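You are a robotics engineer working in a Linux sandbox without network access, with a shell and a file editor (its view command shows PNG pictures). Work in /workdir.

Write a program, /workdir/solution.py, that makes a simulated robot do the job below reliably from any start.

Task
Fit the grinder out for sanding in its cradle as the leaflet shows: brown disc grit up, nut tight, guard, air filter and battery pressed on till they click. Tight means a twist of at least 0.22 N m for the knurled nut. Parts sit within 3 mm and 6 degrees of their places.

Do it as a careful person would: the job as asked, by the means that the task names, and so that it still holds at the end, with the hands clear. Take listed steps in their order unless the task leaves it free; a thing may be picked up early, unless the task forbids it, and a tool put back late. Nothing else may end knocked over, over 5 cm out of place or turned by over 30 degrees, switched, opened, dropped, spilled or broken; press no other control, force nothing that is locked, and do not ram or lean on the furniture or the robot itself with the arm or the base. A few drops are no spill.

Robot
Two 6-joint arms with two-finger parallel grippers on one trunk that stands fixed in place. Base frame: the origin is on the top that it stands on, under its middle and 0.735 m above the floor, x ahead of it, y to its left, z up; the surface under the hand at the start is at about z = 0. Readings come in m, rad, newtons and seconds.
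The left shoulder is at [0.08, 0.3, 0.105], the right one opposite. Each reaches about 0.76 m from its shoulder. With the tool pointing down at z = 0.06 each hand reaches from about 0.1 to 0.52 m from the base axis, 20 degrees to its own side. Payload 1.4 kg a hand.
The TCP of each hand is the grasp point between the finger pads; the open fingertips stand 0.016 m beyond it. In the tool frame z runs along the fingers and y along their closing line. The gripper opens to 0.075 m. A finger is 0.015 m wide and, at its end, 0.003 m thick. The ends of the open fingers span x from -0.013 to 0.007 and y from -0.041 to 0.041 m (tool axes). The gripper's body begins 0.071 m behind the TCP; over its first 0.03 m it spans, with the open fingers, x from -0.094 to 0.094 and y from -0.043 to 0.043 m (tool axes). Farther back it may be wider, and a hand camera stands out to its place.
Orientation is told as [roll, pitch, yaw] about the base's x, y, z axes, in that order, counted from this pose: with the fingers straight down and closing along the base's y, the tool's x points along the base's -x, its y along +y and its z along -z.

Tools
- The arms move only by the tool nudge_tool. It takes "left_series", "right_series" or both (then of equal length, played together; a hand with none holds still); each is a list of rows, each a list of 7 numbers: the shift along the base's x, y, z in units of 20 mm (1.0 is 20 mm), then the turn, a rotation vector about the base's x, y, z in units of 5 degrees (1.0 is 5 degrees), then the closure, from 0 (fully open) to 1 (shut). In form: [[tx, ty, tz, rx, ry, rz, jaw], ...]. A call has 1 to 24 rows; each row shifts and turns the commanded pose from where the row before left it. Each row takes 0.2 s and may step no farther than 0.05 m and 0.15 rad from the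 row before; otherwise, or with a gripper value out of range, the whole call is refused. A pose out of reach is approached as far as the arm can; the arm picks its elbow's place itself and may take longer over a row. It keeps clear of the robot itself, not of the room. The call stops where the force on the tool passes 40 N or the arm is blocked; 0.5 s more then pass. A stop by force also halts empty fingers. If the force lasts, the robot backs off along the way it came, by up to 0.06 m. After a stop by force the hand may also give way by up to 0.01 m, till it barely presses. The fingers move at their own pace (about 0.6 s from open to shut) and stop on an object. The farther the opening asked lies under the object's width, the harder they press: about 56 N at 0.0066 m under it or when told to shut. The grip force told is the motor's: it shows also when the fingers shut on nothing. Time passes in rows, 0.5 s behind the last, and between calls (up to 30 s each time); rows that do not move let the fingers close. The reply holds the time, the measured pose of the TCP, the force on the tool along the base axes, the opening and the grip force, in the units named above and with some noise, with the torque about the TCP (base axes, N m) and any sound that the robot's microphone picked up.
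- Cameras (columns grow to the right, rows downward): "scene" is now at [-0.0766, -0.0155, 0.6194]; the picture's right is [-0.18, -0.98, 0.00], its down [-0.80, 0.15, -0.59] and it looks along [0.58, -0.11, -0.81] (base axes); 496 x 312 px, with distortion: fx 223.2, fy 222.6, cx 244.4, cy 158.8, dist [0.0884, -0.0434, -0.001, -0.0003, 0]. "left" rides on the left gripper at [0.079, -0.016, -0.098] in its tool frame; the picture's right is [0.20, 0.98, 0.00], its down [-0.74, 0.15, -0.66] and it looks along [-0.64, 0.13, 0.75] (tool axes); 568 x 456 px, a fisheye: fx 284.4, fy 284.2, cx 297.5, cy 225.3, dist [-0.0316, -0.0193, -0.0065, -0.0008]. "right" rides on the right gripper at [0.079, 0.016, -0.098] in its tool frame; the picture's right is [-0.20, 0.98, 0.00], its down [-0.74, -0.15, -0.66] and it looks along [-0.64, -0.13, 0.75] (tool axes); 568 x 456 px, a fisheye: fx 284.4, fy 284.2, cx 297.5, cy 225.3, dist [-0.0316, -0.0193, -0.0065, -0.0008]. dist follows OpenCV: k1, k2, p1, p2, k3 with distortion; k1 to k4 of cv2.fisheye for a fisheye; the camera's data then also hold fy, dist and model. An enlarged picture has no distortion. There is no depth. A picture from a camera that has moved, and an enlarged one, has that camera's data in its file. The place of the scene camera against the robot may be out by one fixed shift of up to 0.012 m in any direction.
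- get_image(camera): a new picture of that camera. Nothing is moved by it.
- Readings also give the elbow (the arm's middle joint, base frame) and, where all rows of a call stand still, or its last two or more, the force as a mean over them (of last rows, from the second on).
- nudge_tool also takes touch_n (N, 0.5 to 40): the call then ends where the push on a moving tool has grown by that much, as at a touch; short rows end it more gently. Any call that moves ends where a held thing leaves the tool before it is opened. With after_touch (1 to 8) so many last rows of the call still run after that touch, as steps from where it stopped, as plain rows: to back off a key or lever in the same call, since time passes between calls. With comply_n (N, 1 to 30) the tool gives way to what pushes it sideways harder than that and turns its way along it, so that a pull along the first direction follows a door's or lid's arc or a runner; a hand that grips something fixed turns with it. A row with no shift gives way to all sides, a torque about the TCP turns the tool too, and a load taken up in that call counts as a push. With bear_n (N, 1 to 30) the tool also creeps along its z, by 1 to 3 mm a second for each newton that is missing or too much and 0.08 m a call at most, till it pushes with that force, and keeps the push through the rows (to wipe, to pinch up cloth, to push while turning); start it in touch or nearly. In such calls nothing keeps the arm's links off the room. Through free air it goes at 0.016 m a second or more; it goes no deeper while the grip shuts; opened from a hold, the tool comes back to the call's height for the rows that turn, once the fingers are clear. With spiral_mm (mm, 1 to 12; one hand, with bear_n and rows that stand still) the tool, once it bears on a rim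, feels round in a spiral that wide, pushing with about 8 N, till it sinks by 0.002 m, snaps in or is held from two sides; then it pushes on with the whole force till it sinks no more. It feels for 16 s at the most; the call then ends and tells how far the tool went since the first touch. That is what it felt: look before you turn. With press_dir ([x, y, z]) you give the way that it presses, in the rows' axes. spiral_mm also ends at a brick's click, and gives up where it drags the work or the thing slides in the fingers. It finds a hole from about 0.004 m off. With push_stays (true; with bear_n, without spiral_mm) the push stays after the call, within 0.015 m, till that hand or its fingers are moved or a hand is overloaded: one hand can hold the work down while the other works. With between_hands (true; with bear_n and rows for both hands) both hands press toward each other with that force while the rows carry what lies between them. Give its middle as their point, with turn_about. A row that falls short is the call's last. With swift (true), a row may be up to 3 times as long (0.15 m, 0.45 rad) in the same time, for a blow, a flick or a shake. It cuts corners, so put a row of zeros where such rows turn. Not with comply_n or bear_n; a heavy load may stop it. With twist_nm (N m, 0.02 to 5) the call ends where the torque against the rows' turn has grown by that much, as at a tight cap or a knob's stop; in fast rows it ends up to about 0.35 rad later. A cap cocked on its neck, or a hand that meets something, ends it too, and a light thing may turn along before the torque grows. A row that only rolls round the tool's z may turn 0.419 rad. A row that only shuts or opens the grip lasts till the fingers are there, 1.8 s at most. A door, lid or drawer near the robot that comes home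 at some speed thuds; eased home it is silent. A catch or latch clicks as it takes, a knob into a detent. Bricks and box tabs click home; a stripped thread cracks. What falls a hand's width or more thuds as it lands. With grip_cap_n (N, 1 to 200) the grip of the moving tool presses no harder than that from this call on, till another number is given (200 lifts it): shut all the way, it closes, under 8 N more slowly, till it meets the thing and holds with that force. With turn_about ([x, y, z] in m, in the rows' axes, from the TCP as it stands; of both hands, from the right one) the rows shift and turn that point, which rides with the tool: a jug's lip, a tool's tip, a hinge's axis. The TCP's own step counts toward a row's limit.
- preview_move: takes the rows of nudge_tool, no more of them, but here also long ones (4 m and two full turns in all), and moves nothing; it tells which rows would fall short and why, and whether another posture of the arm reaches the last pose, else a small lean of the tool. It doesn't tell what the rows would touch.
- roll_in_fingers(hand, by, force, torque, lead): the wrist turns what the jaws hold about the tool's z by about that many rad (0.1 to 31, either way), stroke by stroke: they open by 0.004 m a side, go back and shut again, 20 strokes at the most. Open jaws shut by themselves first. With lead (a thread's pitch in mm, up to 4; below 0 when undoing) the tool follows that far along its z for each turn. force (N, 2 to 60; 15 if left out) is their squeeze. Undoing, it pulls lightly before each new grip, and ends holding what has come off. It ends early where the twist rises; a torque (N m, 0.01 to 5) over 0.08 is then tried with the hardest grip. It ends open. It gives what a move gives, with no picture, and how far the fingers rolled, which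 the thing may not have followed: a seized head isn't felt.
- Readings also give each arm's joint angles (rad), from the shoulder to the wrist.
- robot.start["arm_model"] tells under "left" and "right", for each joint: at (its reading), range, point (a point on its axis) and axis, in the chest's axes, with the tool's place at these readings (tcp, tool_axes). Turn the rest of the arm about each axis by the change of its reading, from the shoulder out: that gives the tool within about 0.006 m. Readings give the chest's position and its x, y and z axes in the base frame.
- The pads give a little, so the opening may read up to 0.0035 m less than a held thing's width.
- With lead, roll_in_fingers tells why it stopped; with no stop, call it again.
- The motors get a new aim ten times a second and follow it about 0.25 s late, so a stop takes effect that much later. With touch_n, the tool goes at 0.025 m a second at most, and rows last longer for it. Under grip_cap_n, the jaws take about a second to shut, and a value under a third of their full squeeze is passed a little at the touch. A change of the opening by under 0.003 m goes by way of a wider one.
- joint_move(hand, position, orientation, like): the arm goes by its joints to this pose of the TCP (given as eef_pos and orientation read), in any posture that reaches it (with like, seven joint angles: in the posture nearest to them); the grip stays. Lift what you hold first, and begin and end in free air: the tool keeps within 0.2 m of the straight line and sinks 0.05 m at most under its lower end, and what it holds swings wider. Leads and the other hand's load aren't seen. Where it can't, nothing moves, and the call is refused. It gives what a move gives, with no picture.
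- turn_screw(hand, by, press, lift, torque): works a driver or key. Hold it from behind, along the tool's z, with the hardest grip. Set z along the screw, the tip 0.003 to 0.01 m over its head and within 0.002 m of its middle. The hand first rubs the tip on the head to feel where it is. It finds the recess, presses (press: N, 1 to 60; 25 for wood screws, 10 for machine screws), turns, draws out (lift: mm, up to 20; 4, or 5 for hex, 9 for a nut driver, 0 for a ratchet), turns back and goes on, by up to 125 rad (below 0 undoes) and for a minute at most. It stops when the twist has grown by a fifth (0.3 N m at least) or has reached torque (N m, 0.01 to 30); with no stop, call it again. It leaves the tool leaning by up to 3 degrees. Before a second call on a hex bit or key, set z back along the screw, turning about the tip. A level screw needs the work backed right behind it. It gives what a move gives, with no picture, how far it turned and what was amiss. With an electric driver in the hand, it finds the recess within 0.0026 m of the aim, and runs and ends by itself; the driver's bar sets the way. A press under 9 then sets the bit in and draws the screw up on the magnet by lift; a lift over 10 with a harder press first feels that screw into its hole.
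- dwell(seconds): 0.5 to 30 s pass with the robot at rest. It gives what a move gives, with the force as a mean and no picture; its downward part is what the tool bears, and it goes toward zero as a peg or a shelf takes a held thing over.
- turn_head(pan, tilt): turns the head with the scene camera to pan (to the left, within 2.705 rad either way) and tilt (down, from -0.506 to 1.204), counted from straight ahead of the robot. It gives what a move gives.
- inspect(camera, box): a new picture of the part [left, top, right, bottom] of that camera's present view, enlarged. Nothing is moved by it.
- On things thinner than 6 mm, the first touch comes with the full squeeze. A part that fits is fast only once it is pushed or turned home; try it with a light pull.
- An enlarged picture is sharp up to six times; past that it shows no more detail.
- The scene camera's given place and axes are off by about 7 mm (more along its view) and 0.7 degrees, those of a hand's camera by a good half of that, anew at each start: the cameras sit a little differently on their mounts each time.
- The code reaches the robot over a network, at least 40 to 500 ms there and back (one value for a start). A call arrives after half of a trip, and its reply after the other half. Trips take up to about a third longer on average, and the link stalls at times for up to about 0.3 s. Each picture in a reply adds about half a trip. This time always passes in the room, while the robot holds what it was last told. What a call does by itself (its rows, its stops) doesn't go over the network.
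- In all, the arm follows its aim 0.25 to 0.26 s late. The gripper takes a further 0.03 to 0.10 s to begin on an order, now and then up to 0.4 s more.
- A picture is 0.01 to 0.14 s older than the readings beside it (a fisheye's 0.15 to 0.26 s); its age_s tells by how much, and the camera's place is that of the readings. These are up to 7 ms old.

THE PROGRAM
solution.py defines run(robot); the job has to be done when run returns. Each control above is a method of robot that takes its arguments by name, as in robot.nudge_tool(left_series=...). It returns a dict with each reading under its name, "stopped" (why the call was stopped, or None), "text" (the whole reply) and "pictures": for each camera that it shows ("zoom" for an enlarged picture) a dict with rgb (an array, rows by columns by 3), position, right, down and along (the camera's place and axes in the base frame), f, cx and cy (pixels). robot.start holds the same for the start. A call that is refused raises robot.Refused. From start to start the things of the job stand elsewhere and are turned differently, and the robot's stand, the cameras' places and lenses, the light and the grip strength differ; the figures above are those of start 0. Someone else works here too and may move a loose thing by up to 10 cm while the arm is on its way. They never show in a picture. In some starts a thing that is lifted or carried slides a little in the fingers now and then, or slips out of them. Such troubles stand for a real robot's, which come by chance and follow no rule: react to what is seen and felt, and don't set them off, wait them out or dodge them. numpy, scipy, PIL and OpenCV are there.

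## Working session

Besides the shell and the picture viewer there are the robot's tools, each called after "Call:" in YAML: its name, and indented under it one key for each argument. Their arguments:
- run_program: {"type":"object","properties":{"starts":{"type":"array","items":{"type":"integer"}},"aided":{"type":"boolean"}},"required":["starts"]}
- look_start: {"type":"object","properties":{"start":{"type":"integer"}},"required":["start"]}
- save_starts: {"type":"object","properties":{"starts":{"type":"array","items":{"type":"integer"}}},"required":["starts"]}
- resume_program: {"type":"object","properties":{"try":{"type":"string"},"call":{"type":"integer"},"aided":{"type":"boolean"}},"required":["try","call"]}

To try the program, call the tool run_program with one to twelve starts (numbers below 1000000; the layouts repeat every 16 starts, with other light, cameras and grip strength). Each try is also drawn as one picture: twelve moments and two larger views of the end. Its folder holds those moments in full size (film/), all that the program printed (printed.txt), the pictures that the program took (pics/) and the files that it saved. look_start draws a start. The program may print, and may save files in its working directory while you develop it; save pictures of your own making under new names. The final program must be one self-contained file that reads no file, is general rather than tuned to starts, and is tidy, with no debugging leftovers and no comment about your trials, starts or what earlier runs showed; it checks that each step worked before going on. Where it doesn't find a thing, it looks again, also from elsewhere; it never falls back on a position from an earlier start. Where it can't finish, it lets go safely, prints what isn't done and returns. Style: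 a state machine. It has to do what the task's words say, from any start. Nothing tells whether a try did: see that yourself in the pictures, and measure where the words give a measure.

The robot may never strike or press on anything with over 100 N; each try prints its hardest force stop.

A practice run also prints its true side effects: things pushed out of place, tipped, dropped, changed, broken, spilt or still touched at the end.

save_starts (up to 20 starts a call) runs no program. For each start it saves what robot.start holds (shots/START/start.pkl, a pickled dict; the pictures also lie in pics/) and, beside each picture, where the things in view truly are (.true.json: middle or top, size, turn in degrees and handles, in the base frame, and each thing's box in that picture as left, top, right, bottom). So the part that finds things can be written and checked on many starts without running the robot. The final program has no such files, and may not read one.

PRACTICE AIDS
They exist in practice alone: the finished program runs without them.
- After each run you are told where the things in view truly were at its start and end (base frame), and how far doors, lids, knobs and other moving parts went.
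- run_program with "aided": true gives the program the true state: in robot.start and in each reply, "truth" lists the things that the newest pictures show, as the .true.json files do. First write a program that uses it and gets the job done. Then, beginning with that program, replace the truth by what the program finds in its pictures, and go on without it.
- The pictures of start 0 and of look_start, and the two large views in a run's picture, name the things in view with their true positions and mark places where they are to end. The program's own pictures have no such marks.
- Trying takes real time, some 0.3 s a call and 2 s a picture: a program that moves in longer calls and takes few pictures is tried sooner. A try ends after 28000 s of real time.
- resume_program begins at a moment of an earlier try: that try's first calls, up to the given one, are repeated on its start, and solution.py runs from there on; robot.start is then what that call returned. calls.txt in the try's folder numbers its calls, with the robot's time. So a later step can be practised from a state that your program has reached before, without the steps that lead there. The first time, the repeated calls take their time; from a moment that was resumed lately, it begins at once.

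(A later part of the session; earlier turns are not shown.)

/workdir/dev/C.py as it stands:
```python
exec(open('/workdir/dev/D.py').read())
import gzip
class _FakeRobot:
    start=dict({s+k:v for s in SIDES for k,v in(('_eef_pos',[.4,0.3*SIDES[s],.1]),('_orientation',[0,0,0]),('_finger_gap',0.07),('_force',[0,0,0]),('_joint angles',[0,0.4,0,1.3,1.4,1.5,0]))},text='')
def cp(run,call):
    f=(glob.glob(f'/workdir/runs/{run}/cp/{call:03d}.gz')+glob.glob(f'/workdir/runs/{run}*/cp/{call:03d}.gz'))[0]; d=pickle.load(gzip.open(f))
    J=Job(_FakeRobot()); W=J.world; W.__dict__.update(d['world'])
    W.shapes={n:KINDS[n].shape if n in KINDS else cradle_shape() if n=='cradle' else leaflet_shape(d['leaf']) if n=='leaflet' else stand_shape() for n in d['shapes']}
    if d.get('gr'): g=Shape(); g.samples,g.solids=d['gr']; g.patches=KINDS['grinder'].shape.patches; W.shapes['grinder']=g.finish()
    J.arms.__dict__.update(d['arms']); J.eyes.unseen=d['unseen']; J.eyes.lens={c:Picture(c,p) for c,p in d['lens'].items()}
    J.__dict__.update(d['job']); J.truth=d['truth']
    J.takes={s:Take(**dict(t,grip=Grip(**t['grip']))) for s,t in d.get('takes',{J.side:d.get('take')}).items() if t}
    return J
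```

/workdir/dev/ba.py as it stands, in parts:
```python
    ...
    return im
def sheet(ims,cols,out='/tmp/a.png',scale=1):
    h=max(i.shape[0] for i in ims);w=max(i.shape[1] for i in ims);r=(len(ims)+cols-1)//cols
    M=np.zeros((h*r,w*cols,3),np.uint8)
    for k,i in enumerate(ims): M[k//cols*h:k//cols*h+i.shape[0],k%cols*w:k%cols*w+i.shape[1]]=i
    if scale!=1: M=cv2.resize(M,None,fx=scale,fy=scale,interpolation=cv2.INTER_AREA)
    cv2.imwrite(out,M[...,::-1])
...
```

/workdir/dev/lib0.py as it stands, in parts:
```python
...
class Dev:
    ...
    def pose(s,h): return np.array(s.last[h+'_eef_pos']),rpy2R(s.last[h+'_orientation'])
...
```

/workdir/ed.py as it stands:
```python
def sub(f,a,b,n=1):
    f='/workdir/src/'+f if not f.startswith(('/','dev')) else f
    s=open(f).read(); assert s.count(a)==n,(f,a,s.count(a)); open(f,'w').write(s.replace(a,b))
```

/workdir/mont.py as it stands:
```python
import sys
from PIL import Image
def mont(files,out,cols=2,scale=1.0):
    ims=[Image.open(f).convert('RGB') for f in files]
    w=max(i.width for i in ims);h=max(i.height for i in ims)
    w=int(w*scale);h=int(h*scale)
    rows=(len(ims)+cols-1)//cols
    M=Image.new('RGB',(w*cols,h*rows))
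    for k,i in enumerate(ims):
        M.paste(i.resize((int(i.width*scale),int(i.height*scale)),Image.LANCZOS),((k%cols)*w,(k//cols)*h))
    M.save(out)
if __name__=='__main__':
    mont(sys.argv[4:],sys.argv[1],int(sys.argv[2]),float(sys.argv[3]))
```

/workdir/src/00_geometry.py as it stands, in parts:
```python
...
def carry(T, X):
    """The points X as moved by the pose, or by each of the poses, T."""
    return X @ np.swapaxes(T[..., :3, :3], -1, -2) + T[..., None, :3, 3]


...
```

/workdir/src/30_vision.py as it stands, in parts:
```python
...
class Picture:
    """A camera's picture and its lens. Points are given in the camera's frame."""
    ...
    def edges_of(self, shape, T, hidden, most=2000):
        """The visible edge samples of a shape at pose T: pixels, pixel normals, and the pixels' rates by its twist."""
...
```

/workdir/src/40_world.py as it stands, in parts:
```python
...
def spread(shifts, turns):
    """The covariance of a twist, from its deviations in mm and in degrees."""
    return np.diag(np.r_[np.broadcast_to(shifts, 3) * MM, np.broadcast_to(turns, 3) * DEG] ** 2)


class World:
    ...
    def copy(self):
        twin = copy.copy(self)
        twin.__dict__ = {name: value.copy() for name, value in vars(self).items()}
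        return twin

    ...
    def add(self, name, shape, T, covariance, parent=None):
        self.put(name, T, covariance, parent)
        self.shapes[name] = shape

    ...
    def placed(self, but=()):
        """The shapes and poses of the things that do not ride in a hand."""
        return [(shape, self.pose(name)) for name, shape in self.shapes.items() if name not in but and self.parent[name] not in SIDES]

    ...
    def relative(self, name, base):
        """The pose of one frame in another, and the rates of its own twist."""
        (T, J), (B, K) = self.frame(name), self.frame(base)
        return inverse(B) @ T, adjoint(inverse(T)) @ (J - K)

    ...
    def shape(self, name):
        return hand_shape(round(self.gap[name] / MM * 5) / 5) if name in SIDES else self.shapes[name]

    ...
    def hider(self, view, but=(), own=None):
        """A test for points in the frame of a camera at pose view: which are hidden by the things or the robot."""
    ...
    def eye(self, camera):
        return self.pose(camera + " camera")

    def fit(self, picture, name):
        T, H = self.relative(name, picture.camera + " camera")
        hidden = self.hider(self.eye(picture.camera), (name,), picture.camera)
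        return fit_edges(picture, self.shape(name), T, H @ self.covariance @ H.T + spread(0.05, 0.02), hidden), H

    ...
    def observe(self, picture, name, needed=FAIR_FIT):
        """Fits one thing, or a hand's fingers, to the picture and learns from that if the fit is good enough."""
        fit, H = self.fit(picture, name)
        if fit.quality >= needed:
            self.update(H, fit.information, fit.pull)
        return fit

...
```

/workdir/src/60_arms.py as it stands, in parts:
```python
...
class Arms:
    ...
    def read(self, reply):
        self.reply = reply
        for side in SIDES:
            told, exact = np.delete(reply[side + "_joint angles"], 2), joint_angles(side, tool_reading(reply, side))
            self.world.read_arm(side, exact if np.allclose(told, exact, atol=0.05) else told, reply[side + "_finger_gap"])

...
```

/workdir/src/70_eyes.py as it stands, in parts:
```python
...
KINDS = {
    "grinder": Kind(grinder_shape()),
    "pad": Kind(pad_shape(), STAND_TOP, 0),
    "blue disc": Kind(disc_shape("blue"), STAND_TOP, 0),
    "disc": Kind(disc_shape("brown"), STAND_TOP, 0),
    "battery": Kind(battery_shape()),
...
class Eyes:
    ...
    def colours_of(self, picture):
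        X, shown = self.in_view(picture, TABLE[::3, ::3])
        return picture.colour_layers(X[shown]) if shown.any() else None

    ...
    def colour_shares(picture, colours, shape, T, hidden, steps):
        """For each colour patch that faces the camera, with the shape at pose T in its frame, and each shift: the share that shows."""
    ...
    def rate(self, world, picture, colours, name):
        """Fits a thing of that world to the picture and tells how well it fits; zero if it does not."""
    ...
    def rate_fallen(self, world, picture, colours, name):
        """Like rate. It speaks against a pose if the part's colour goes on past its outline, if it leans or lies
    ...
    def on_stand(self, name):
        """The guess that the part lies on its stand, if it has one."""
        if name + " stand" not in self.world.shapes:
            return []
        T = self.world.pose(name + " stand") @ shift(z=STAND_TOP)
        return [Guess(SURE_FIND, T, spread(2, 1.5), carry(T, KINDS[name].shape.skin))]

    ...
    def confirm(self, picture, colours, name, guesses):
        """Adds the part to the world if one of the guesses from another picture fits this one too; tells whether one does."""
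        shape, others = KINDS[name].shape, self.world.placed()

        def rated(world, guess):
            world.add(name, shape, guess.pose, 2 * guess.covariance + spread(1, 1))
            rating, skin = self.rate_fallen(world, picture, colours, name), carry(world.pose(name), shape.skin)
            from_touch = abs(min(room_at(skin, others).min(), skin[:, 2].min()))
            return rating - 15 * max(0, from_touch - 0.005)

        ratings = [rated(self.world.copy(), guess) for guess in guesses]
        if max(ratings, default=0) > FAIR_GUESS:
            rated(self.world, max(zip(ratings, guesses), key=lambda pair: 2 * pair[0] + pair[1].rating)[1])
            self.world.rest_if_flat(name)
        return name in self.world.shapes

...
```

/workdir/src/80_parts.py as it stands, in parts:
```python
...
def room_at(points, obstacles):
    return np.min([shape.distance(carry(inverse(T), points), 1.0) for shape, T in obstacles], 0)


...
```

View /workdir/runs/045_start172/film.png

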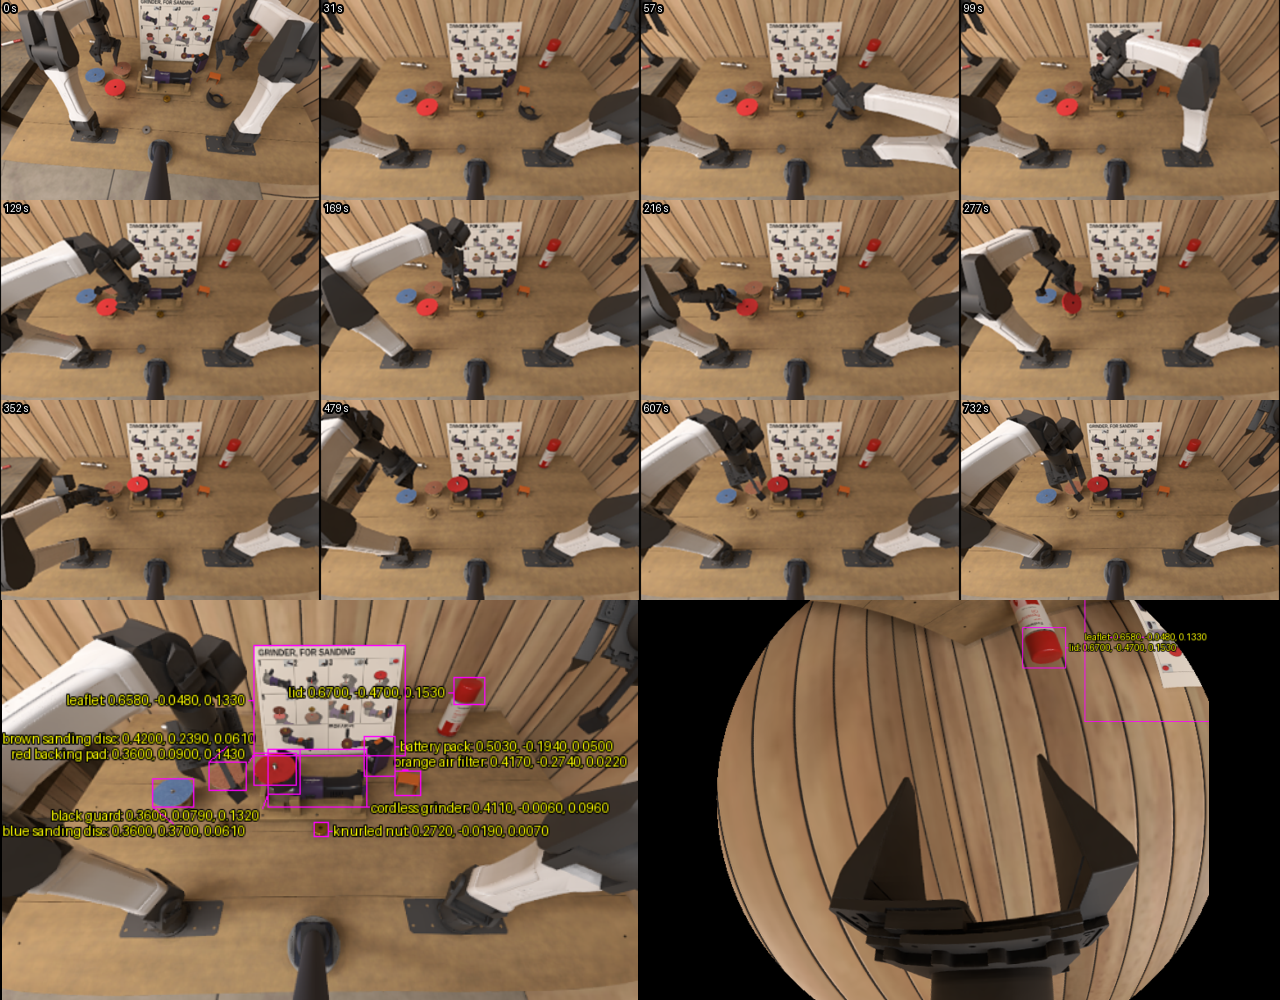

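```bash
cd /workdir && cat dev/tail0.py; sed -n 1,110p src/30_vision.py; grep -n "SETBACK" runs/045_start172/dev.txt
```

```text
# ======================================= development harness =======================================
import pickle, time, os, sys, traceback
np.set_printoptions(precision=1, suppress=True, linewidth=200)
class Logged:
    def __init__(s, robot):
        s._r, s.log, s.start, s.Refused, s.n, s.truth = robot, [], robot.start, robot.Refused, 0, {}
        s._add('start', {}, robot.start)
    def _add(s, name, kw, r):
        d = {k: v for k, v in r.items()}
        d['pictures'] = {c: dict(p) for c, p in r.get('pictures', {}).items()}
        s.log.append((name, kw, d))
        for t in r.get('truth') or []: s.truth[t['name']] = t
    def __getattr__(s, name):
        def call(**kw):
            r = getattr(s._r, name)(**kw); s.n += 1; s._add(name, kw, r)
            return r
        return call
    def save(s):
        pickle.dump(s.log, open('log.pkl', 'wb'))
# ---------------------------------------------------------------------------------------------------------------------
# Pictures, and fitting shapes to them
# ---------------------------------------------------------------------------------------------------------------------

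# Middle and spread of each colour against the table's, in log(red / green), log(blue / green) and log(brightness).
COLOURS = {
    "dark": ((-0.14, 0.4, -0.95), (0.16, 0.3, 0.4)),
    "purple": ((-0.01, 0.73, -0.45), (0.12, 0.15, 0.45)),
    "grey": ((0.0, 0.21, -0.1), (0.22, 0.12, 0.45)),
    "gold": ((0.17, -0.85, -0.5), (0.14, 0.33, 0.5)),
    "orange": ((0.43, -0.38, -0.17), (0.12, 0.22, 0.45)),
    "red": ((1.0, 0.34, -0.1), (0.28, 0.18, 0.45)),
    "brown": ((0.2, 0.08, -0.09), (0.07, 0.09, 0.35)),
    "blue": ((-0.45, 0.61, 0.1), (0.14, 0.17, 0.45)),
    "white": ((-0.17, 0.28, 0.5), (0.09, 0.11, 0.28)),
}


def camera_pose(data):
    axes = Rotation.from_matrix(np.array([data["right"], data["down"], data["along"]]).T)
    return pose(data["position"], axes.as_matrix())


class Picture:
    """A camera's picture and its lens. Points are given in the camera's frame."""

    def __init__(self, camera, data):
        self.camera, self.rgb, self.model, self.dist = camera, data["rgb"], data.get("model"), data.get("dist")
        self.focal, self.centre = np.array([data["f"], data.get("fy", data["f"])]), np.array([data["cx"], data["cy"]])
        self.size = np.array(self.rgb.shape[1::-1])
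        self.log = np.log(cv2.GaussianBlur(self.rgb.astype(np.float32), (0, 0), 0.8) + 25)
        self.covered = np.ones(self.rgb.shape[:2], bool)
        self._directed = None

    @classmethod
    def joined(cls, tiles):
        """One picture out of enlarged ones from the same camera pose."""
        focal = np.mean([tile.focal[0] for tile in tiles])
        low = np.min([-tile.centre / tile.focal for tile in tiles], 0) * focal
        high = np.max([(tile.size - tile.centre) / tile.focal for tile in tiles], 0) * focal
        size = tuple((high - low).astype(int))
        rgb, covered = np.zeros((*size[::-1], 3), np.uint8), np.zeros(size[::-1], bool)
        for tile in tiles:
            scale = focal / tile.focal
            warp = np.c_[np.diag(scale), -low - scale * tile.centre]
            inside = cv2.warpAffine(np.full(tile.rgb.shape[:2], 255, np.uint8), warp, size) == 255
            rgb[inside] = cv2.warpAffine(tile.rgb, warp, size, flags=cv2.INTER_CUBIC)[inside]
            covered |= inside
        whole = cls(tiles[0].camera, {"rgb": rgb, "f": focal, "cx": -low[0], "cy": -low[1]})
        whole.covered = cv2.erode(covered.astype(np.uint8), np.ones((7, 7))) > 0
        return whole

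    def project(self, X):
        side, k = X[..., :2], self.dist
        if self.model == "fisheye":
            angle = np.minimum(np.arctan2(norm(side, axis=-1), X[..., 2]), 1.3)[..., None]
            side = unit(side) * angle * np.polyval([*k[3::-1], 1], angle ** 2)
        else:
            side = side / np.maximum(X[..., 2:], MM)
        if self.model == "radial":
            r2 = np.minimum((side ** 2).sum(-1, keepdims=True), 2.2)
            skew = np.array([k[3], k[2]])
            side = side * (np.polyval([k[4], k[1], k[0], 1], r2) + 2 * (side @ skew)[..., None]) + skew * r2
        return side * self.focal + self.centre

    def value_at(self, layer, u):
        u = np.clip(u + 0.5, 0, self.size - 1).astype(int)
        return layer[..., u[..., 1], u[..., 0]]

    def shows(self, X):
        u = self.project(X)
        return ((u > 3) & (u < self.size - 4)).all(-1) & (unit(X)[..., 2] > 0.47) & self.value_at(self.covered, u)

    def edges_of(self, shape, T, hidden, most=2000):
        """The visible edge samples of a shape at pose T: pixels, pixel normals, and the pixels' rates by its twist."""
        eye = inverse(T)[:3, 3]
        X, normal, facing, outline = shape.contour(eye)
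        k = np.flatnonzero(facing & self.shows(carry(T, X)))
        k = k[::len(k) // (2 * most) + 1]
        k = k[~shape.hides(eye, X[k] + 0.0004 * normal[k] * outline[k, None])]
        k = k[~hidden(carry(T, X[k]))]
        u = self.project(carry(T, X[k]))
        rate = np.stack([(self.project(carry(T, X[k] + 1e-5 * axis)) - u) / 1e-5 for axis in np.eye(3)], 2)
        along = unit(np.einsum("nij,nj->ni", rate, shape.direction[k]))
        turning = np.cross(X[k, None], rate) * (1, 1, not shape.is_round)
        return u, along[:, ::-1] * (-1, 1), np.concatenate([rate, turning], 2)

    def edge_layers(self, blur):
        """For eight directions, how much more edge there is near each pixel than in its surroundings."""
        if self._directed is None:
            gx, gy = cv2.Sobel(self.log, cv2.CV_32F, 1, 0) / 4, cv2.Sobel(self.log, cv2.CV_32F, 0, 1) / 4
            xx, xy, yy = (5 * (a * b).mean(2) - 4 * a.mean(2) * b.mean(2) for a, b in ((gx, gx), (gx, gy), (gy, gy)))
            strength, angle = (xx + yy) / (xx + yy + 0.01), 0.5 * np.arctan2(2 * xy, xx - yy)
            self._directed = {0: [strength * np.cos(angle - k * np.pi / 8) ** 12 for k in range(8)]}
        if blur not in self._directed:
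            layers = (np.sqrt(cv2.GaussianBlur(a, (0, 0), blur) * blur / 2 + 0.01) for a in self._directed[0])
            self._directed[blur] = np.array([a - 0.8 * cv2.blur(a, (int(6 * blur + 9),) * 2) for a in layers])
        return self._directed[blur]

    def edge_match(self, U, normals, blur):
        """How well each of the sets of edge pixels U lies on edges of the right direction."""
        direction = np.round(np.arctan2(normals[:, 1], normals[:, 0]) / np.pi * 8).astype(int) % 8
        U = np.clip(U + 0.5, 0, self.size - 1).astype(int)
        return self.edge_layers(blur)[direction, U[..., 1], U[..., 0]].mean(-1)

    def edges_across(self, u, normals, reach):
        """The offsets and weights of the four strongest edges along each normal."""
        steps, along = np.arange(-reach - 2, reach + 3)[:, None], normals[:, None, ::-1] * (-1, 1)
        grids = [(u[:, None] + steps * normals[:, None] + k * along).astype(np.float32) for k in range(-2, 3)]
        profile = np.mean([cv2.remap(self.log, grid, None, cv2.INTER_LINEAR, borderMode=cv2.BORDER_REPLICATE)
123:[ 95  309s] SETBACK the backing pad is not in the hand
204:[161  490s] SETBACK the brown disc is not in the hand
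216:[186  647s] SETBACK the disc was not found
227:[210  767s] SETBACK the disc was not found
238:[233  892s] SETBACK the disc was not found
249:[263 1020s] SETBACK the disc was not found
```

```bash
cd /workdir && cat > dev/R.py <<'E'
exec(open('/workdir/dev/C.py').read())
def ovpic(J,run,n,cam):
    p=J.eyes.lens[cam]; rgb=cv2.imread(f'/workdir/runs/{run}/ov/{n:03d}.jpg')[...,::-1].copy()
    return Picture(cam,dict(rgb=rgb,f=p.focal[0],fy=p.focal[1],cx=p.centre[0],cy=p.centre[1],model=p.model,dist=p.dist))
E
cat > /tmp/f2.py <<'E'
exec(open('/workdir/dev/R.py').read())
run='045_start172'; ims=[]
for n in (186,210,233,263):
    J=cp(run,n); E=J.eyes; pic=ovpic(J,run,n,'left'); col=E.colours_of(pic)
    g=E.on_stand('disc')[0]; W=J.world.copy(); W.add('disc',KINDS['disc'].shape,g.pose,2*g.covariance+spread(1,1))
    W2=W.copy(); fit=W2.observe(pic,'disc'); T=W2.relative('disc','left camera')[0]
    sh=E.colour_shares(pic,col,KINDS['disc'].shape,T,W2.hider(W2.eye('left'),('disc',),'left'),np.zeros((1,3)))
    whole=pic.edges_of(KINDS['disc'].shape,T,lambda X: np.zeros(len(X), bool))[0]
    print(n,fit.quality,fit.count,len(whole),sh,E.rate(W.copy(),pic,col,'disc'),E.rate_fallen(W.copy(),pic,col,'disc'),W2.pose('disc')[:3,3])
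    ims+=[np.vstack([pic.rgb,np.repeat((col['brown']*255).astype(np.uint8)[...,None],3,2)])]
cv2.imwrite('/tmp/a.png',cv2.resize(np.hstack(ims),None,fx=0.6,fy=0.6)[...,::-1])
E
python3 /tmp/f2.py; sed -n 110,135p src/30_vision.py
```

```text
186 0.7846655606157884 104 104 [[0.9589]] 1.0723221658594713 1.072322054600892 [0.4273 0.2407 0.0593]
210 0.7746871596929004 104 104 [[0.9973]] 1.0738676971551349 1.0738670955826541 [0.4261 0.2404 0.0603]
233 0.7863894607421804 104 104 [[0.9976]] 1.0856663789150167 1.0856663223705374 [0.4266 0.2407 0.0597]
263 0.7805085010554419 104 104 [[0.9964]] 1.0794290728594884 1.0794289768762138 [0.4261 0.2403 0.0603]
        profile = np.mean([cv2.remap(self.log, grid, None, cv2.INTER_LINEAR, borderMode=cv2.BORDER_REPLICATE)
                           for grid in grids], 0)
        slope = profile[:, 2:] - profile[:, :-2]
        strength = np.sqrt((slope ** 2).mean(2) + 4 * slope.var(2))
        before, here, after = strength[:, :-2], strength[:, 1:-1], strength[:, 2:]
        peaks = np.where((here >= before) & (here > after), here, 0)
        best = np.arange(len(u))[:, None], np.argsort(-peaks, 1)[:, :4]
        fine = 0.5 * (before - after)[best] / np.minimum((before - 2 * here + after)[best], -1e-9)
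        peaks = peaks[best]
        weights = peaks ** 2 / (peaks ** 2 + 0.06 ** 2) * np.sqrt(peaks / (peaks[:, :1] + 1e-9))
        return best[1] - reach + np.clip(fine, -1, 1), weights

    def tints(self):
        log = np.log(cv2.GaussianBlur(self.rgb.astype(np.float32), (0, 0), 1.0) + 8)
        return np.dstack([log[..., 0] - log[..., 1], log[..., 2] - log[..., 1], log.mean(2)])

    def colour_layers(self, table):
        """For each colour, how well each pixel has it; the points given lie on the bare table."""
        tints = self.tints()
        tints -= np.median(self.value_at(np.moveaxis(tints, 2, 0), self.project(table)), 1)
        return {name: np.exp(-0.125 * (((tints - np.float32(middle)) / np.float32(spread)) ** 2).sum(2) ** 2)
                for name, (middle, spread) in COLOURS.items()}


def pixel_spread(rates, covariance):
    return np.sqrt(np.einsum("nai,ij,naj->n", rates, covariance, rates).mean() / 2)
```

View /tmp/a.png

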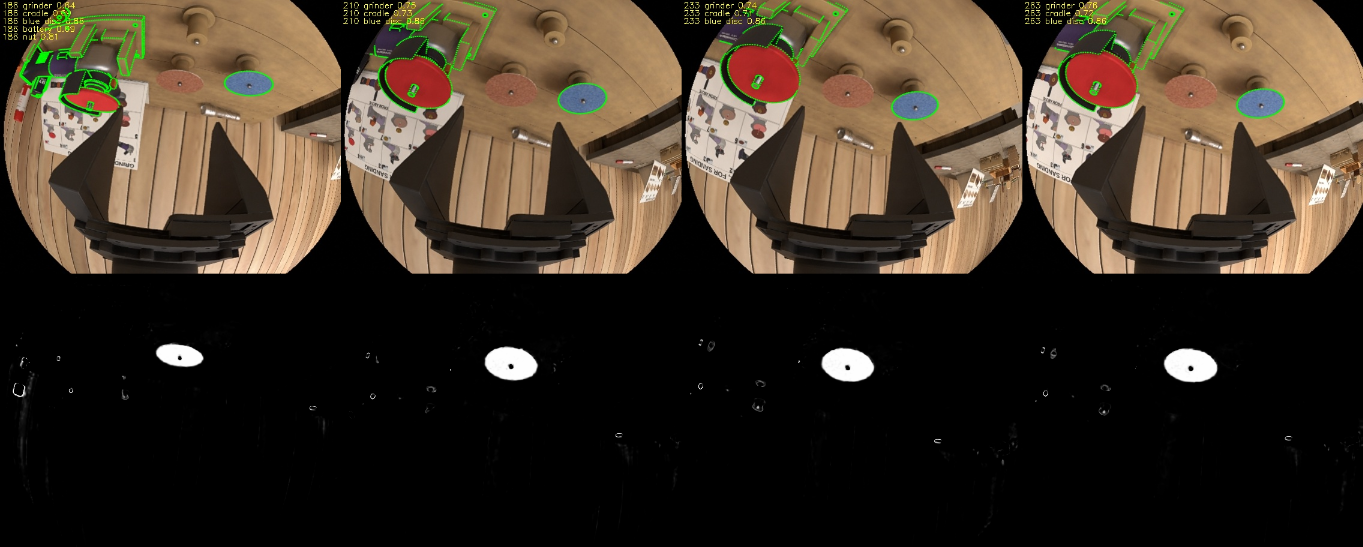

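```bash
cd /workdir && sed -n 1,150p src/20_shapes.py; grep -n -A22 "^def pad_shape\|^def stand_shape" src/20_shapes.py | grep -v "^--"
```

```text
# ---------------------------------------------------------------------------------------------------------------------
# Shapes: edges for the cameras, convex solids for occlusion and clearance. The builders' measures are in mm.
# ---------------------------------------------------------------------------------------------------------------------

CREASE, OUTLINE, MARK, ROUND = range(4)


class Shape:
    """An edge sample holds its place, its direction, the normals of the two faces at it, a radius and a kind."""

    def __init__(self, step=3.0):
        self.step, self.samples, self.solids, self.patches = step, [], [], []

    def _edge(self, P, direction, first, second, radius, kind):
        if second is None:
            second, kind = first, MARK
        columns = (P * MM, unit(direction), unit(first), unit(second), [radius * MM], [kind])
        self.samples.append(np.hstack([np.broadcast_to(c, (len(P), np.shape(c)[-1])) for c in columns]))

    def line(self, A, B, first, second=None, radius=0.0, kind=CREASE):
        A, B = np.array(A, float), np.array(B, float)
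        count = max(2, round(norm(B - A) / self.step))
        self._edge(A + (np.arange(count)[:, None] + 0.5) / count * (B - A), B - A, first, second, radius, kind)

    def arc(self, R, z, first, second=None, radius=0.0, kind=CREASE, span=(0, 360), at=(0, 0, 0), axes=np.eye(3)):
        """An arc about the third axis; its faces' normals are given as (outward, along the axis)."""
        count = round(max(R / self.step, 3) * (span[1] - span[0]) * DEG)
        out, up = circle(count, *span) @ axes, axes[2]
        normals = [n and n[0] * out + n[1] * up for n in (first, second)]
        self._edge(at + R * out + z * up, np.cross(up, out), *normals, radius, kind)

    def rod(self, A, B, R, side=(0, 0, 0)):
        """The two outlines of a cylinder, or the one toward the given side."""
        self.line(A, B, side, side, R, ROUND)
        self.line(B, A, side, side, R, ROUND)

    def solid(self, points):
        self.solids.append(np.array(points, float) * MM)

    def drum(self, *levels, at=(0, 0, 0)):
        """A round solid through the given (radius, height) pairs."""
        self.solid(np.vstack([at + R * circle(16 if R > 10 else 8) + z * EZ for R, z in levels]))

    def block(self, low, high):
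        self.solid(list(product(*zip(low, high))))

    def box(self, corner, opposite, radius=0.0, kind=CREASE, skip=()):
        """A block and its edges, but for those of the faces in skip, given as (axis, 0 or 1)."""
        low, high = np.minimum(corner, opposite) * 1.0, np.maximum(corner, opposite) * 1.0
        ends, axes = np.array([low + radius, high - radius]), np.eye(3)
        for k, a, b in product(range(3), (0, 1), (0, 1)):
            i, j = (k + 1) % 3, (k + 2) % 3
            if (i, a) not in skip and (j, b) not in skip:
                A, B = ends.copy()
                A[i] = B[i] = ends[a, i]
                A[j] = B[j] = ends[b, j]
                self.line(A, B, axes[i] * (2 * a - 1), axes[j] * (2 * b - 1), radius, kind)
        self.block(low + 0.3 * radius, high - 0.3 * radius)

    def patch(self, colour, points, facing=(0, 0, 0)):
        """Points at which a picture of the thing shows this colour, if it is taken from the side that they face."""
        self.patches.append((colour, np.array(points, float) * MM, np.array(facing)))

    def finish(self, is_round=False):
        self.is_round = is_round
        A = np.vstack(self.samples or [np.zeros((0, 14))])
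        self.P, self.direction, self.first, self.second = np.split(A[:, :12], 4, axis=1)
        self.radius, self.kind = A[:, 12:13], A[:, 13]
        faces = [np.unique(ConvexHull(points).equations.round(6), axis=0) for points in self.solids]
        self.planes, self.starts = np.vstack(faces), np.cumsum([0] + [len(f) for f in faces[:-1]])
        corners = np.vstack(self.solids)
        self.low, self.high = corners.min(0), corners.max(0)
        self.middle, self.reach = (self.low + self.high) / 2, norm(self.high - self.low) / 2
        points = np.vstack([corners, self.P])
        self.skin = points[np.unique((points / 0.008).round(), axis=0, return_index=True)[1]]
        return self

    def with_part(self, part, T):
        """This shape together with another that is fixed on it at pose T."""
        whole, A = Shape(), np.vstack(part.samples)
        A[:, :12] = np.hstack([carry(T, part.P), *(v @ T[:3, :3].T for v in (part.direction, part.first, part.second))])
        whole.samples, whole.solids = [*self.samples, A], self.solids + [carry(T, points) for points in part.solids]
        whole.patches = self.patches + [(colour, carry(T, points), T[:3, :3] @ facing) for colour, points, facing in part.patches]
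        return whole.finish()

    def patches_toward(self, eye):
        return [(colour, points) for colour, points, facing in self.patches if facing @ (eye - points[0]) >= -0.001]

    def contour(self, eye):
        """The edges as seen from the eye: points, outward normals, whether they face it, whether they are outline."""
        sight = unit(self.P - eye)
        a, b = (self.first * sight).sum(1), (self.second * sight).sum(1)
        mean, normal = unit(self.first + self.second), unit(np.cross(self.direction, sight))
        rounded, outward = self.kind == ROUND, (normal * mean).sum(1) >= 0
        outline = rounded | (a * b < 0)
        grazed = unit(normal - sight * self.radius / norm(self.P - eye, axis=1, keepdims=True))
        normal = np.where(rounded[:, None], grazed, np.where(outward[:, None], normal, -normal))
        facing = np.where(rounded, outward, outline | ((np.maximum(a, b) < -0.12) & (self.kind != OUTLINE)))
        facing &= np.abs((self.direction * sight).sum(1)) < 0.97
        return self.P + self.radius * np.where(outline[:, None], normal, mean), normal, facing, outline

    def hides(self, eye, X, slack=0.002):
        """Which of the points X lie behind this thing as seen from the eye."""
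        length, sight = norm(X - eye, axis=1), unit(X - eye)
        hidden = norm(np.cross(sight, self.middle - eye), axis=1) < self.reach
        rate = sight[hidden] @ self.planes[:, :3].T
        rate[np.abs(rate) < 1e-9] = 1e-9
        way = -(self.planes[:, :3] @ eye + self.planes[:, 3]) / rate
        enter = np.maximum.reduceat(np.where(rate < 0, way, -9), self.starts, 1)
        leave = np.minimum.reduceat(np.where(rate > 0, way, 9), self.starts, 1)
        hidden[hidden] = ((enter < leave) & (leave > 0) & (enter < length[hidden, None] - slack)).any(1)
        return hidden

    def distance(self, X, matters):
        """A lower bound of the points' distances from the thing; it is close where they are under matters."""
        distance = np.maximum(self.low - X, X - self.high).max(-1)
        near = distance < matters
        heights = X[near] @ self.planes[:, :3].T + self.planes[:, 3]
        distance[near] = np.maximum(distance[near], np.maximum.reduceat(heights, self.starts, 1).min(1))
        return distance


def lattice(*values):
    return list(product(*values))


def grinder_shape():
    """Origin under the spindle on the table, x toward the battery, y along the side handle."""
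    s = Shape()
    s.rod((0, 0, 125), (0, 0, 161.5), 4.6)
    s.arc(4.4, 163.7, (0, 1))
    s.drum((4.7, 121), (4.7, 164))
    s.arc(8.8, 121.7, (0, 1))
    s.arc(20.1, 119.8, (0, 1), (1, 0), 1.9)
    s.rod((0, 0, 100), (0, 0, 119), 22)
    s.arc(22, 98.6, (0, 1), (1, 0))
    s.drum((22, 98), (22, 121.5))
    head, motor, grip = (33.1, 33.0, 104.9, 16.3), (28.3, 46.8, 102.0, 22.7), (24.4, 49.6, 98.7, 16.0)

    def section(x, half, low, high, r):
        return [(x, side * (half - r + r * np.cos(a)), z + up * r * np.sin(a))
                for side in (-1, 1) for z, up in ((low + r, -1), (high - r, 1)) for a in np.arange(4) * np.pi / 6]

    for x, (half, low, high, r) in ((40.2, head), (115.4, motor)):
        s.line((x, r - half, high), (x, half - r, high), EZ)
        for side, span in ((1, (0, 90)), (-1, (90, 180))):
            s.line((x, side * half, low + r), (x, side * half, high - r), side * EY)
            s.arc(r, 0, (1, 0), span=span, at=(x, side * (half - r), high - r), axes=np.array([EY, EZ, EX]))
    for (x0, x1, (half, low, high, r)), side in product(((20, 50, head), (75, 115, motor), (132, 180, grip)), (-1, 1)):
        for z, up in ((low + r, -1), (high - r, 1)):
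240:def pad_shape():
241-    s = Shape()
242-    s.arc(5, 18, (0, 1), (-1, 0))
243-    s.arc(49, 17.2, (0, 1), (1, 0), 0.8, OUTLINE)
244-    s.arc(49.8, 11.5, (0.2, -1), (1, 0))
245-    s.rod((0, 0, 11.5), (0, 0, 17), 49.8)
246-    s.arc(17, 0, (0, -1), (1, -0.3))
247-    s.arc(45.8, 10.9, (0.2, -1))
248-    s.drum((18.8, 4.7), (50, 11.5), (50, 18))
249-    s.drum((17, 0), (18.8, 4.7))
250-    s.patch("red", np.vstack([R * circle(16) + 17 * EZ for R in (20, 44)]), EZ)
251-    s.patch("dark", np.vstack([R * circle(16) + 8 * EZ for R in (20, 38)]), -EZ)
252-    s.patch("red", 48 * circle(16) + 11.5 * EZ, -EZ)
253-    return s.finish(is_round=True)
254-
255-
256-def disc_shape(colour):
257-    s = Shape()
258-    s.arc(49.6, 0.5, (0.01, 1), (0.01, -1), 0.5)
259-    s.drum((50, 0), (50, 1))
260-    for paint, facing in ((colour, EZ), ("white", -EZ)):
261-        s.patch(paint, np.vstack([R * circle(16) + 0.5 * EZ for R in (20, 44)]), facing)
262-    return s.finish(is_round=True)
265:def stand_shape():
266-    s = Shape()
267-    s.rod((0, 0, 12), (0, 0, 58), 14.8)
268-    s.arc(25.1, 6.6, (0, 1), (1, 0), 1.0)
269-    s.arc(26.1, 0, (0, -1), (1, 0))
270-    for levels in (((26.1, 0), (26.1, 7.6)), ((15, 0), (15, 60)), ((4, 60), (4, 66))):
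271-        s.drum(*levels)
272-    return s.finish()
273-
274-
275-def filter_shape():
276-    """Origin between its feet, x along the body that it straddles."""
277-    s = Shape()
278-    s.box((-20.9, -28.4, 40.4), (20.9, 28.4, 44.1), 1.3, OUTLINE)
279-    for side in (-1, 1):
280-        s.box((-20.9, side * 24.6, 0), (20.9, side * 28.4, 40.4), 1.3, OUTLINE, skip=[(2, 1)])
281-    s.patch("orange", lattice((-17, -6, 6, 17), (-25, -12, 0, 12, 25), [44]) + lattice((-18, 18), (-27, 27), (8, 25)))
282-    return s.finish()
283-
284-
285-def battery_shape():
286-    """Origin in its underside, x away from the tongue."""
287-    s = Shape()
```

```bash
cd /workdir && cat ed.py && PYTHONPATH=. python3 - <<'E'
from ed import sub
sub('70_eyes.py','''        shape, others = KINDS[name].shape, self.world.placed()

        def rated(world, guess):
            world.add(name, shape, guess.pose, 2 * guess.covariance + spread(1, 1))
            rating, skin = self.rate_fallen(world, picture, colours, name), carry(world.pose(name), shape.skin)
            from_touch = abs(min(room_at(skin, others).min(), skin[:, 2].min()))
            return rating - 15 * max(0, from_touch - 0.005)
''','''        shape, others = KINDS[name].shape, self.world.placed()
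        props = np.vstack([carry(T, thing.skin) for thing, T in others])

        def rated(world, guess):
            world.add(name, shape, guess.pose, 2 * guess.covariance + spread(1, 1))
            rating, skin = self.rate_fallen(world, picture, colours, name), carry(world.pose(name), shape.skin)
            from_props = max(0, room_at(props, [(shape, world.pose(name))]).min())
            from_touch = abs(min(room_at(skin, others).min(), skin[:, 2].min(), from_props))
            return rating - 15 * max(0, from_touch - 0.005)
''')
E
cat dev/D.py | head -20; for r in 169 178 170; do grep -n "SETBACK\|DROPPED" runs/045_start$r/dev.txt | tr '\n' ' '; echo; done
```

```text
def sub(f,a,b,n=1):
    f='/workdir/src/'+f if not f.startswith(('/','dev')) else f
    s=open(f).read(); assert s.count(a)==n,(f,a,s.count(a)); open(f,'w').write(s.replace(a,b))
exec(open('/workdir/dev/L.py').read())
TN={'guard':'black guard','flange':'steel flange','nut':'knurled nut','pad':'red backing pad','disc':'brown sanding disc','blue disc':'blue sanding disc','filter':'orange air filter','battery':'battery pack'}
def survey(s):
    L=loadrun(7 if s<24 else 8,s); tr={}
    for n,k,d in L:
        for t in d.get('truth') or []: tr[t['name']]=t
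    W=World(); last=[d for n,k,d in L if 'left_eef_pos' in d][-1]
    for h in SIDES: W.read_arm(h,joint_angles(h,tool_reading(last,h)),last[h+'_finger_gap'])
    Z=[d['pictures']['zoom'] for n,k,d in L if n=='inspect']; pic=Picture.joined([Picture('scene',z) for z in Z])
    W.put('scene camera',camera_pose(Z[0]),spread((6,6,12),0.6))
    return W,pic,tr
def true_pose(tr,k):
    t=tr[TN[k]]; return shift(*t['centre'][:2],t['foot_top_z'][0])@turn(2,t['yaw']*DEG)@shift({'guard':-.0095,'battery':-.002}.get(k,0))
def overlay(W,pic,names,im=None,col=(0,255,0)):
    im=pic.rgb.copy() if im is None else im
    for n in names:
        T=W.relative(n,pic.camera+' camera')[0]
        u=pic.edges_of(W.shape(n),T,W.hider(W.eye(pic.camera),(n,),pic.camera))[0]
        for p in u: cv2.circle(im,tuple(int(round(v*16)) for v in p),12,col,-1,cv2.LINE_AA,4)
    return im
86:[ 71  251s] SETBACK the steel flange is no longer where it was 91:[ 88  340s] SETBACK the flange was not found 165:[157  593s] DROPPED pad [307.  273.5 176.9] 167:[157  593s] SETBACK the arm was stopped on its way 175:[176  677s] SETBACK the pad was not found 185:[204  787s] SETBACK the pad was not found 195:[232  891s] SETBACK the pad was not found 205:[261  992s] SETBACK the pad was not found 
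130:[ 96  306s] DROPPED pad [309.9 274.7 178.9] 132:[ 96  306s] SETBACK the arm was stopped on its way 140:[109  355s] SETBACK the backing pad is no longer where it was 146:[127  452s] SETBACK the pad was not found 156:[157  567s] SETBACK the pad was not found 223:[217  747s] DROPPED disc [377.4 256.4 143.6] 226:[218  750s] SETBACK the brown disc is not in the hand 234:[235  797s] SETBACK the disc was not found 242:[264  887s] SETBACK the disc was not found 252:[287  950s] SETBACK the brown disc is no longer where it was 259:[302 1011s] SETBACK the disc was not found 269:[332 1091s] SETBACK the disc was not found 279:[361 1166s] SETBACK the disc was not found 
92:[ 79  287s] SETBACK the fingers missed the steel flange 164:[142  517s] DROPPED pad [295.  377.2 171.5] 165:[142  517s] SETBACK the backing pad is not in the hand 171:[157  590s] SETBACK the pad was not found 180:[189  718s] SETBACK the pad was not found 190:[218  840s] SETBACK the pad was not found 199:[245  936s] SETBACK the pad was not found 
```

```bash
cd /workdir && R=runs/045_start; python3 mont.py /tmp/a.png 4 0.62 ${R}169/ov/{176,204,232,261}.jpg ${R}178/ov/{127,235,302,332}.jpg ${R}170/ov/{157,189,218,245}.jpg
```

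```text
Traceback (most recent call last):
  File "/workdir/mont.py", line 13, in <module>
    mont(sys.argv[4:],sys.argv[1],int(sys.argv[2]),float(sys.argv[3]))
    ~~~~^^^^^^^^^^^^^^^^^^^^^^^^^^^^^^^^^^^^^^^^^^^^^^^^^^^^^^^^^^^^^^
  File "/workdir/mont.py", line 4, in mont
    ims=[Image.open(f).convert('RGB') for f in files]
         ~~~~~~~~~~^^^
FileNotFoundError: [Errno 2] No such file or directory: 'runs/045_start170/ov/218.jpg'
```

View /tmp/a.png

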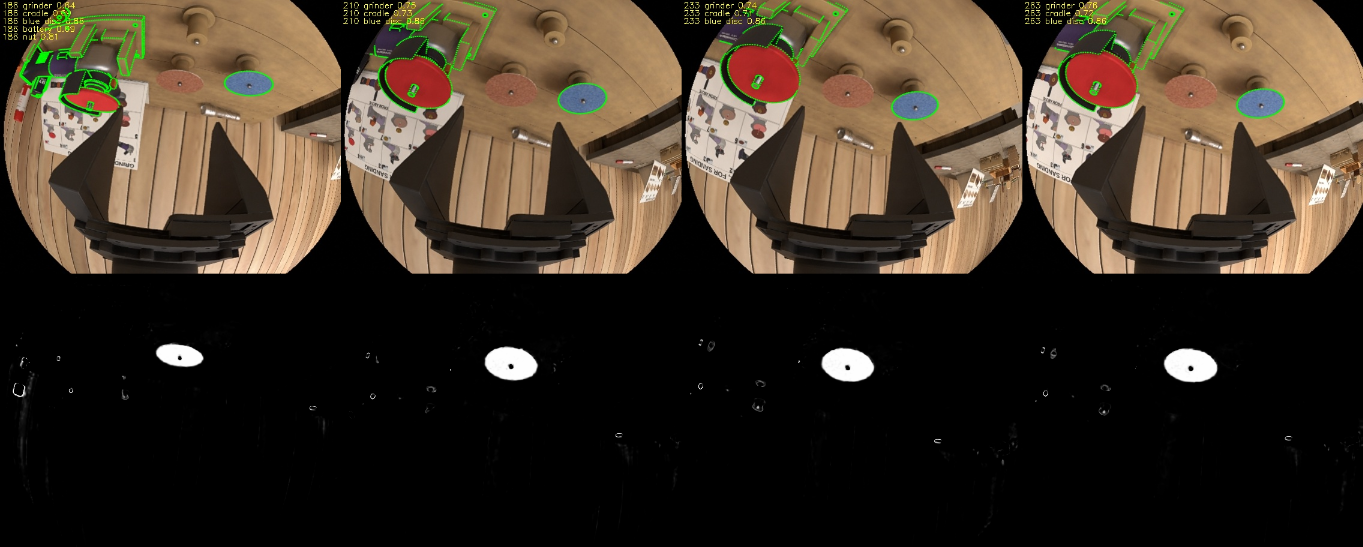

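```bash
cd /workdir && R=runs/045_start; python3 mont.py /tmp/a.png 4 0.62 ${R}169/ov/{176,204,232,261}.jpg ${R}178/ov/{127,235,302,332}.jpg ${R}170/ov/{157,189,245}.jpg ${R}178/ov/287.jpg
```

```text
(no output)
```

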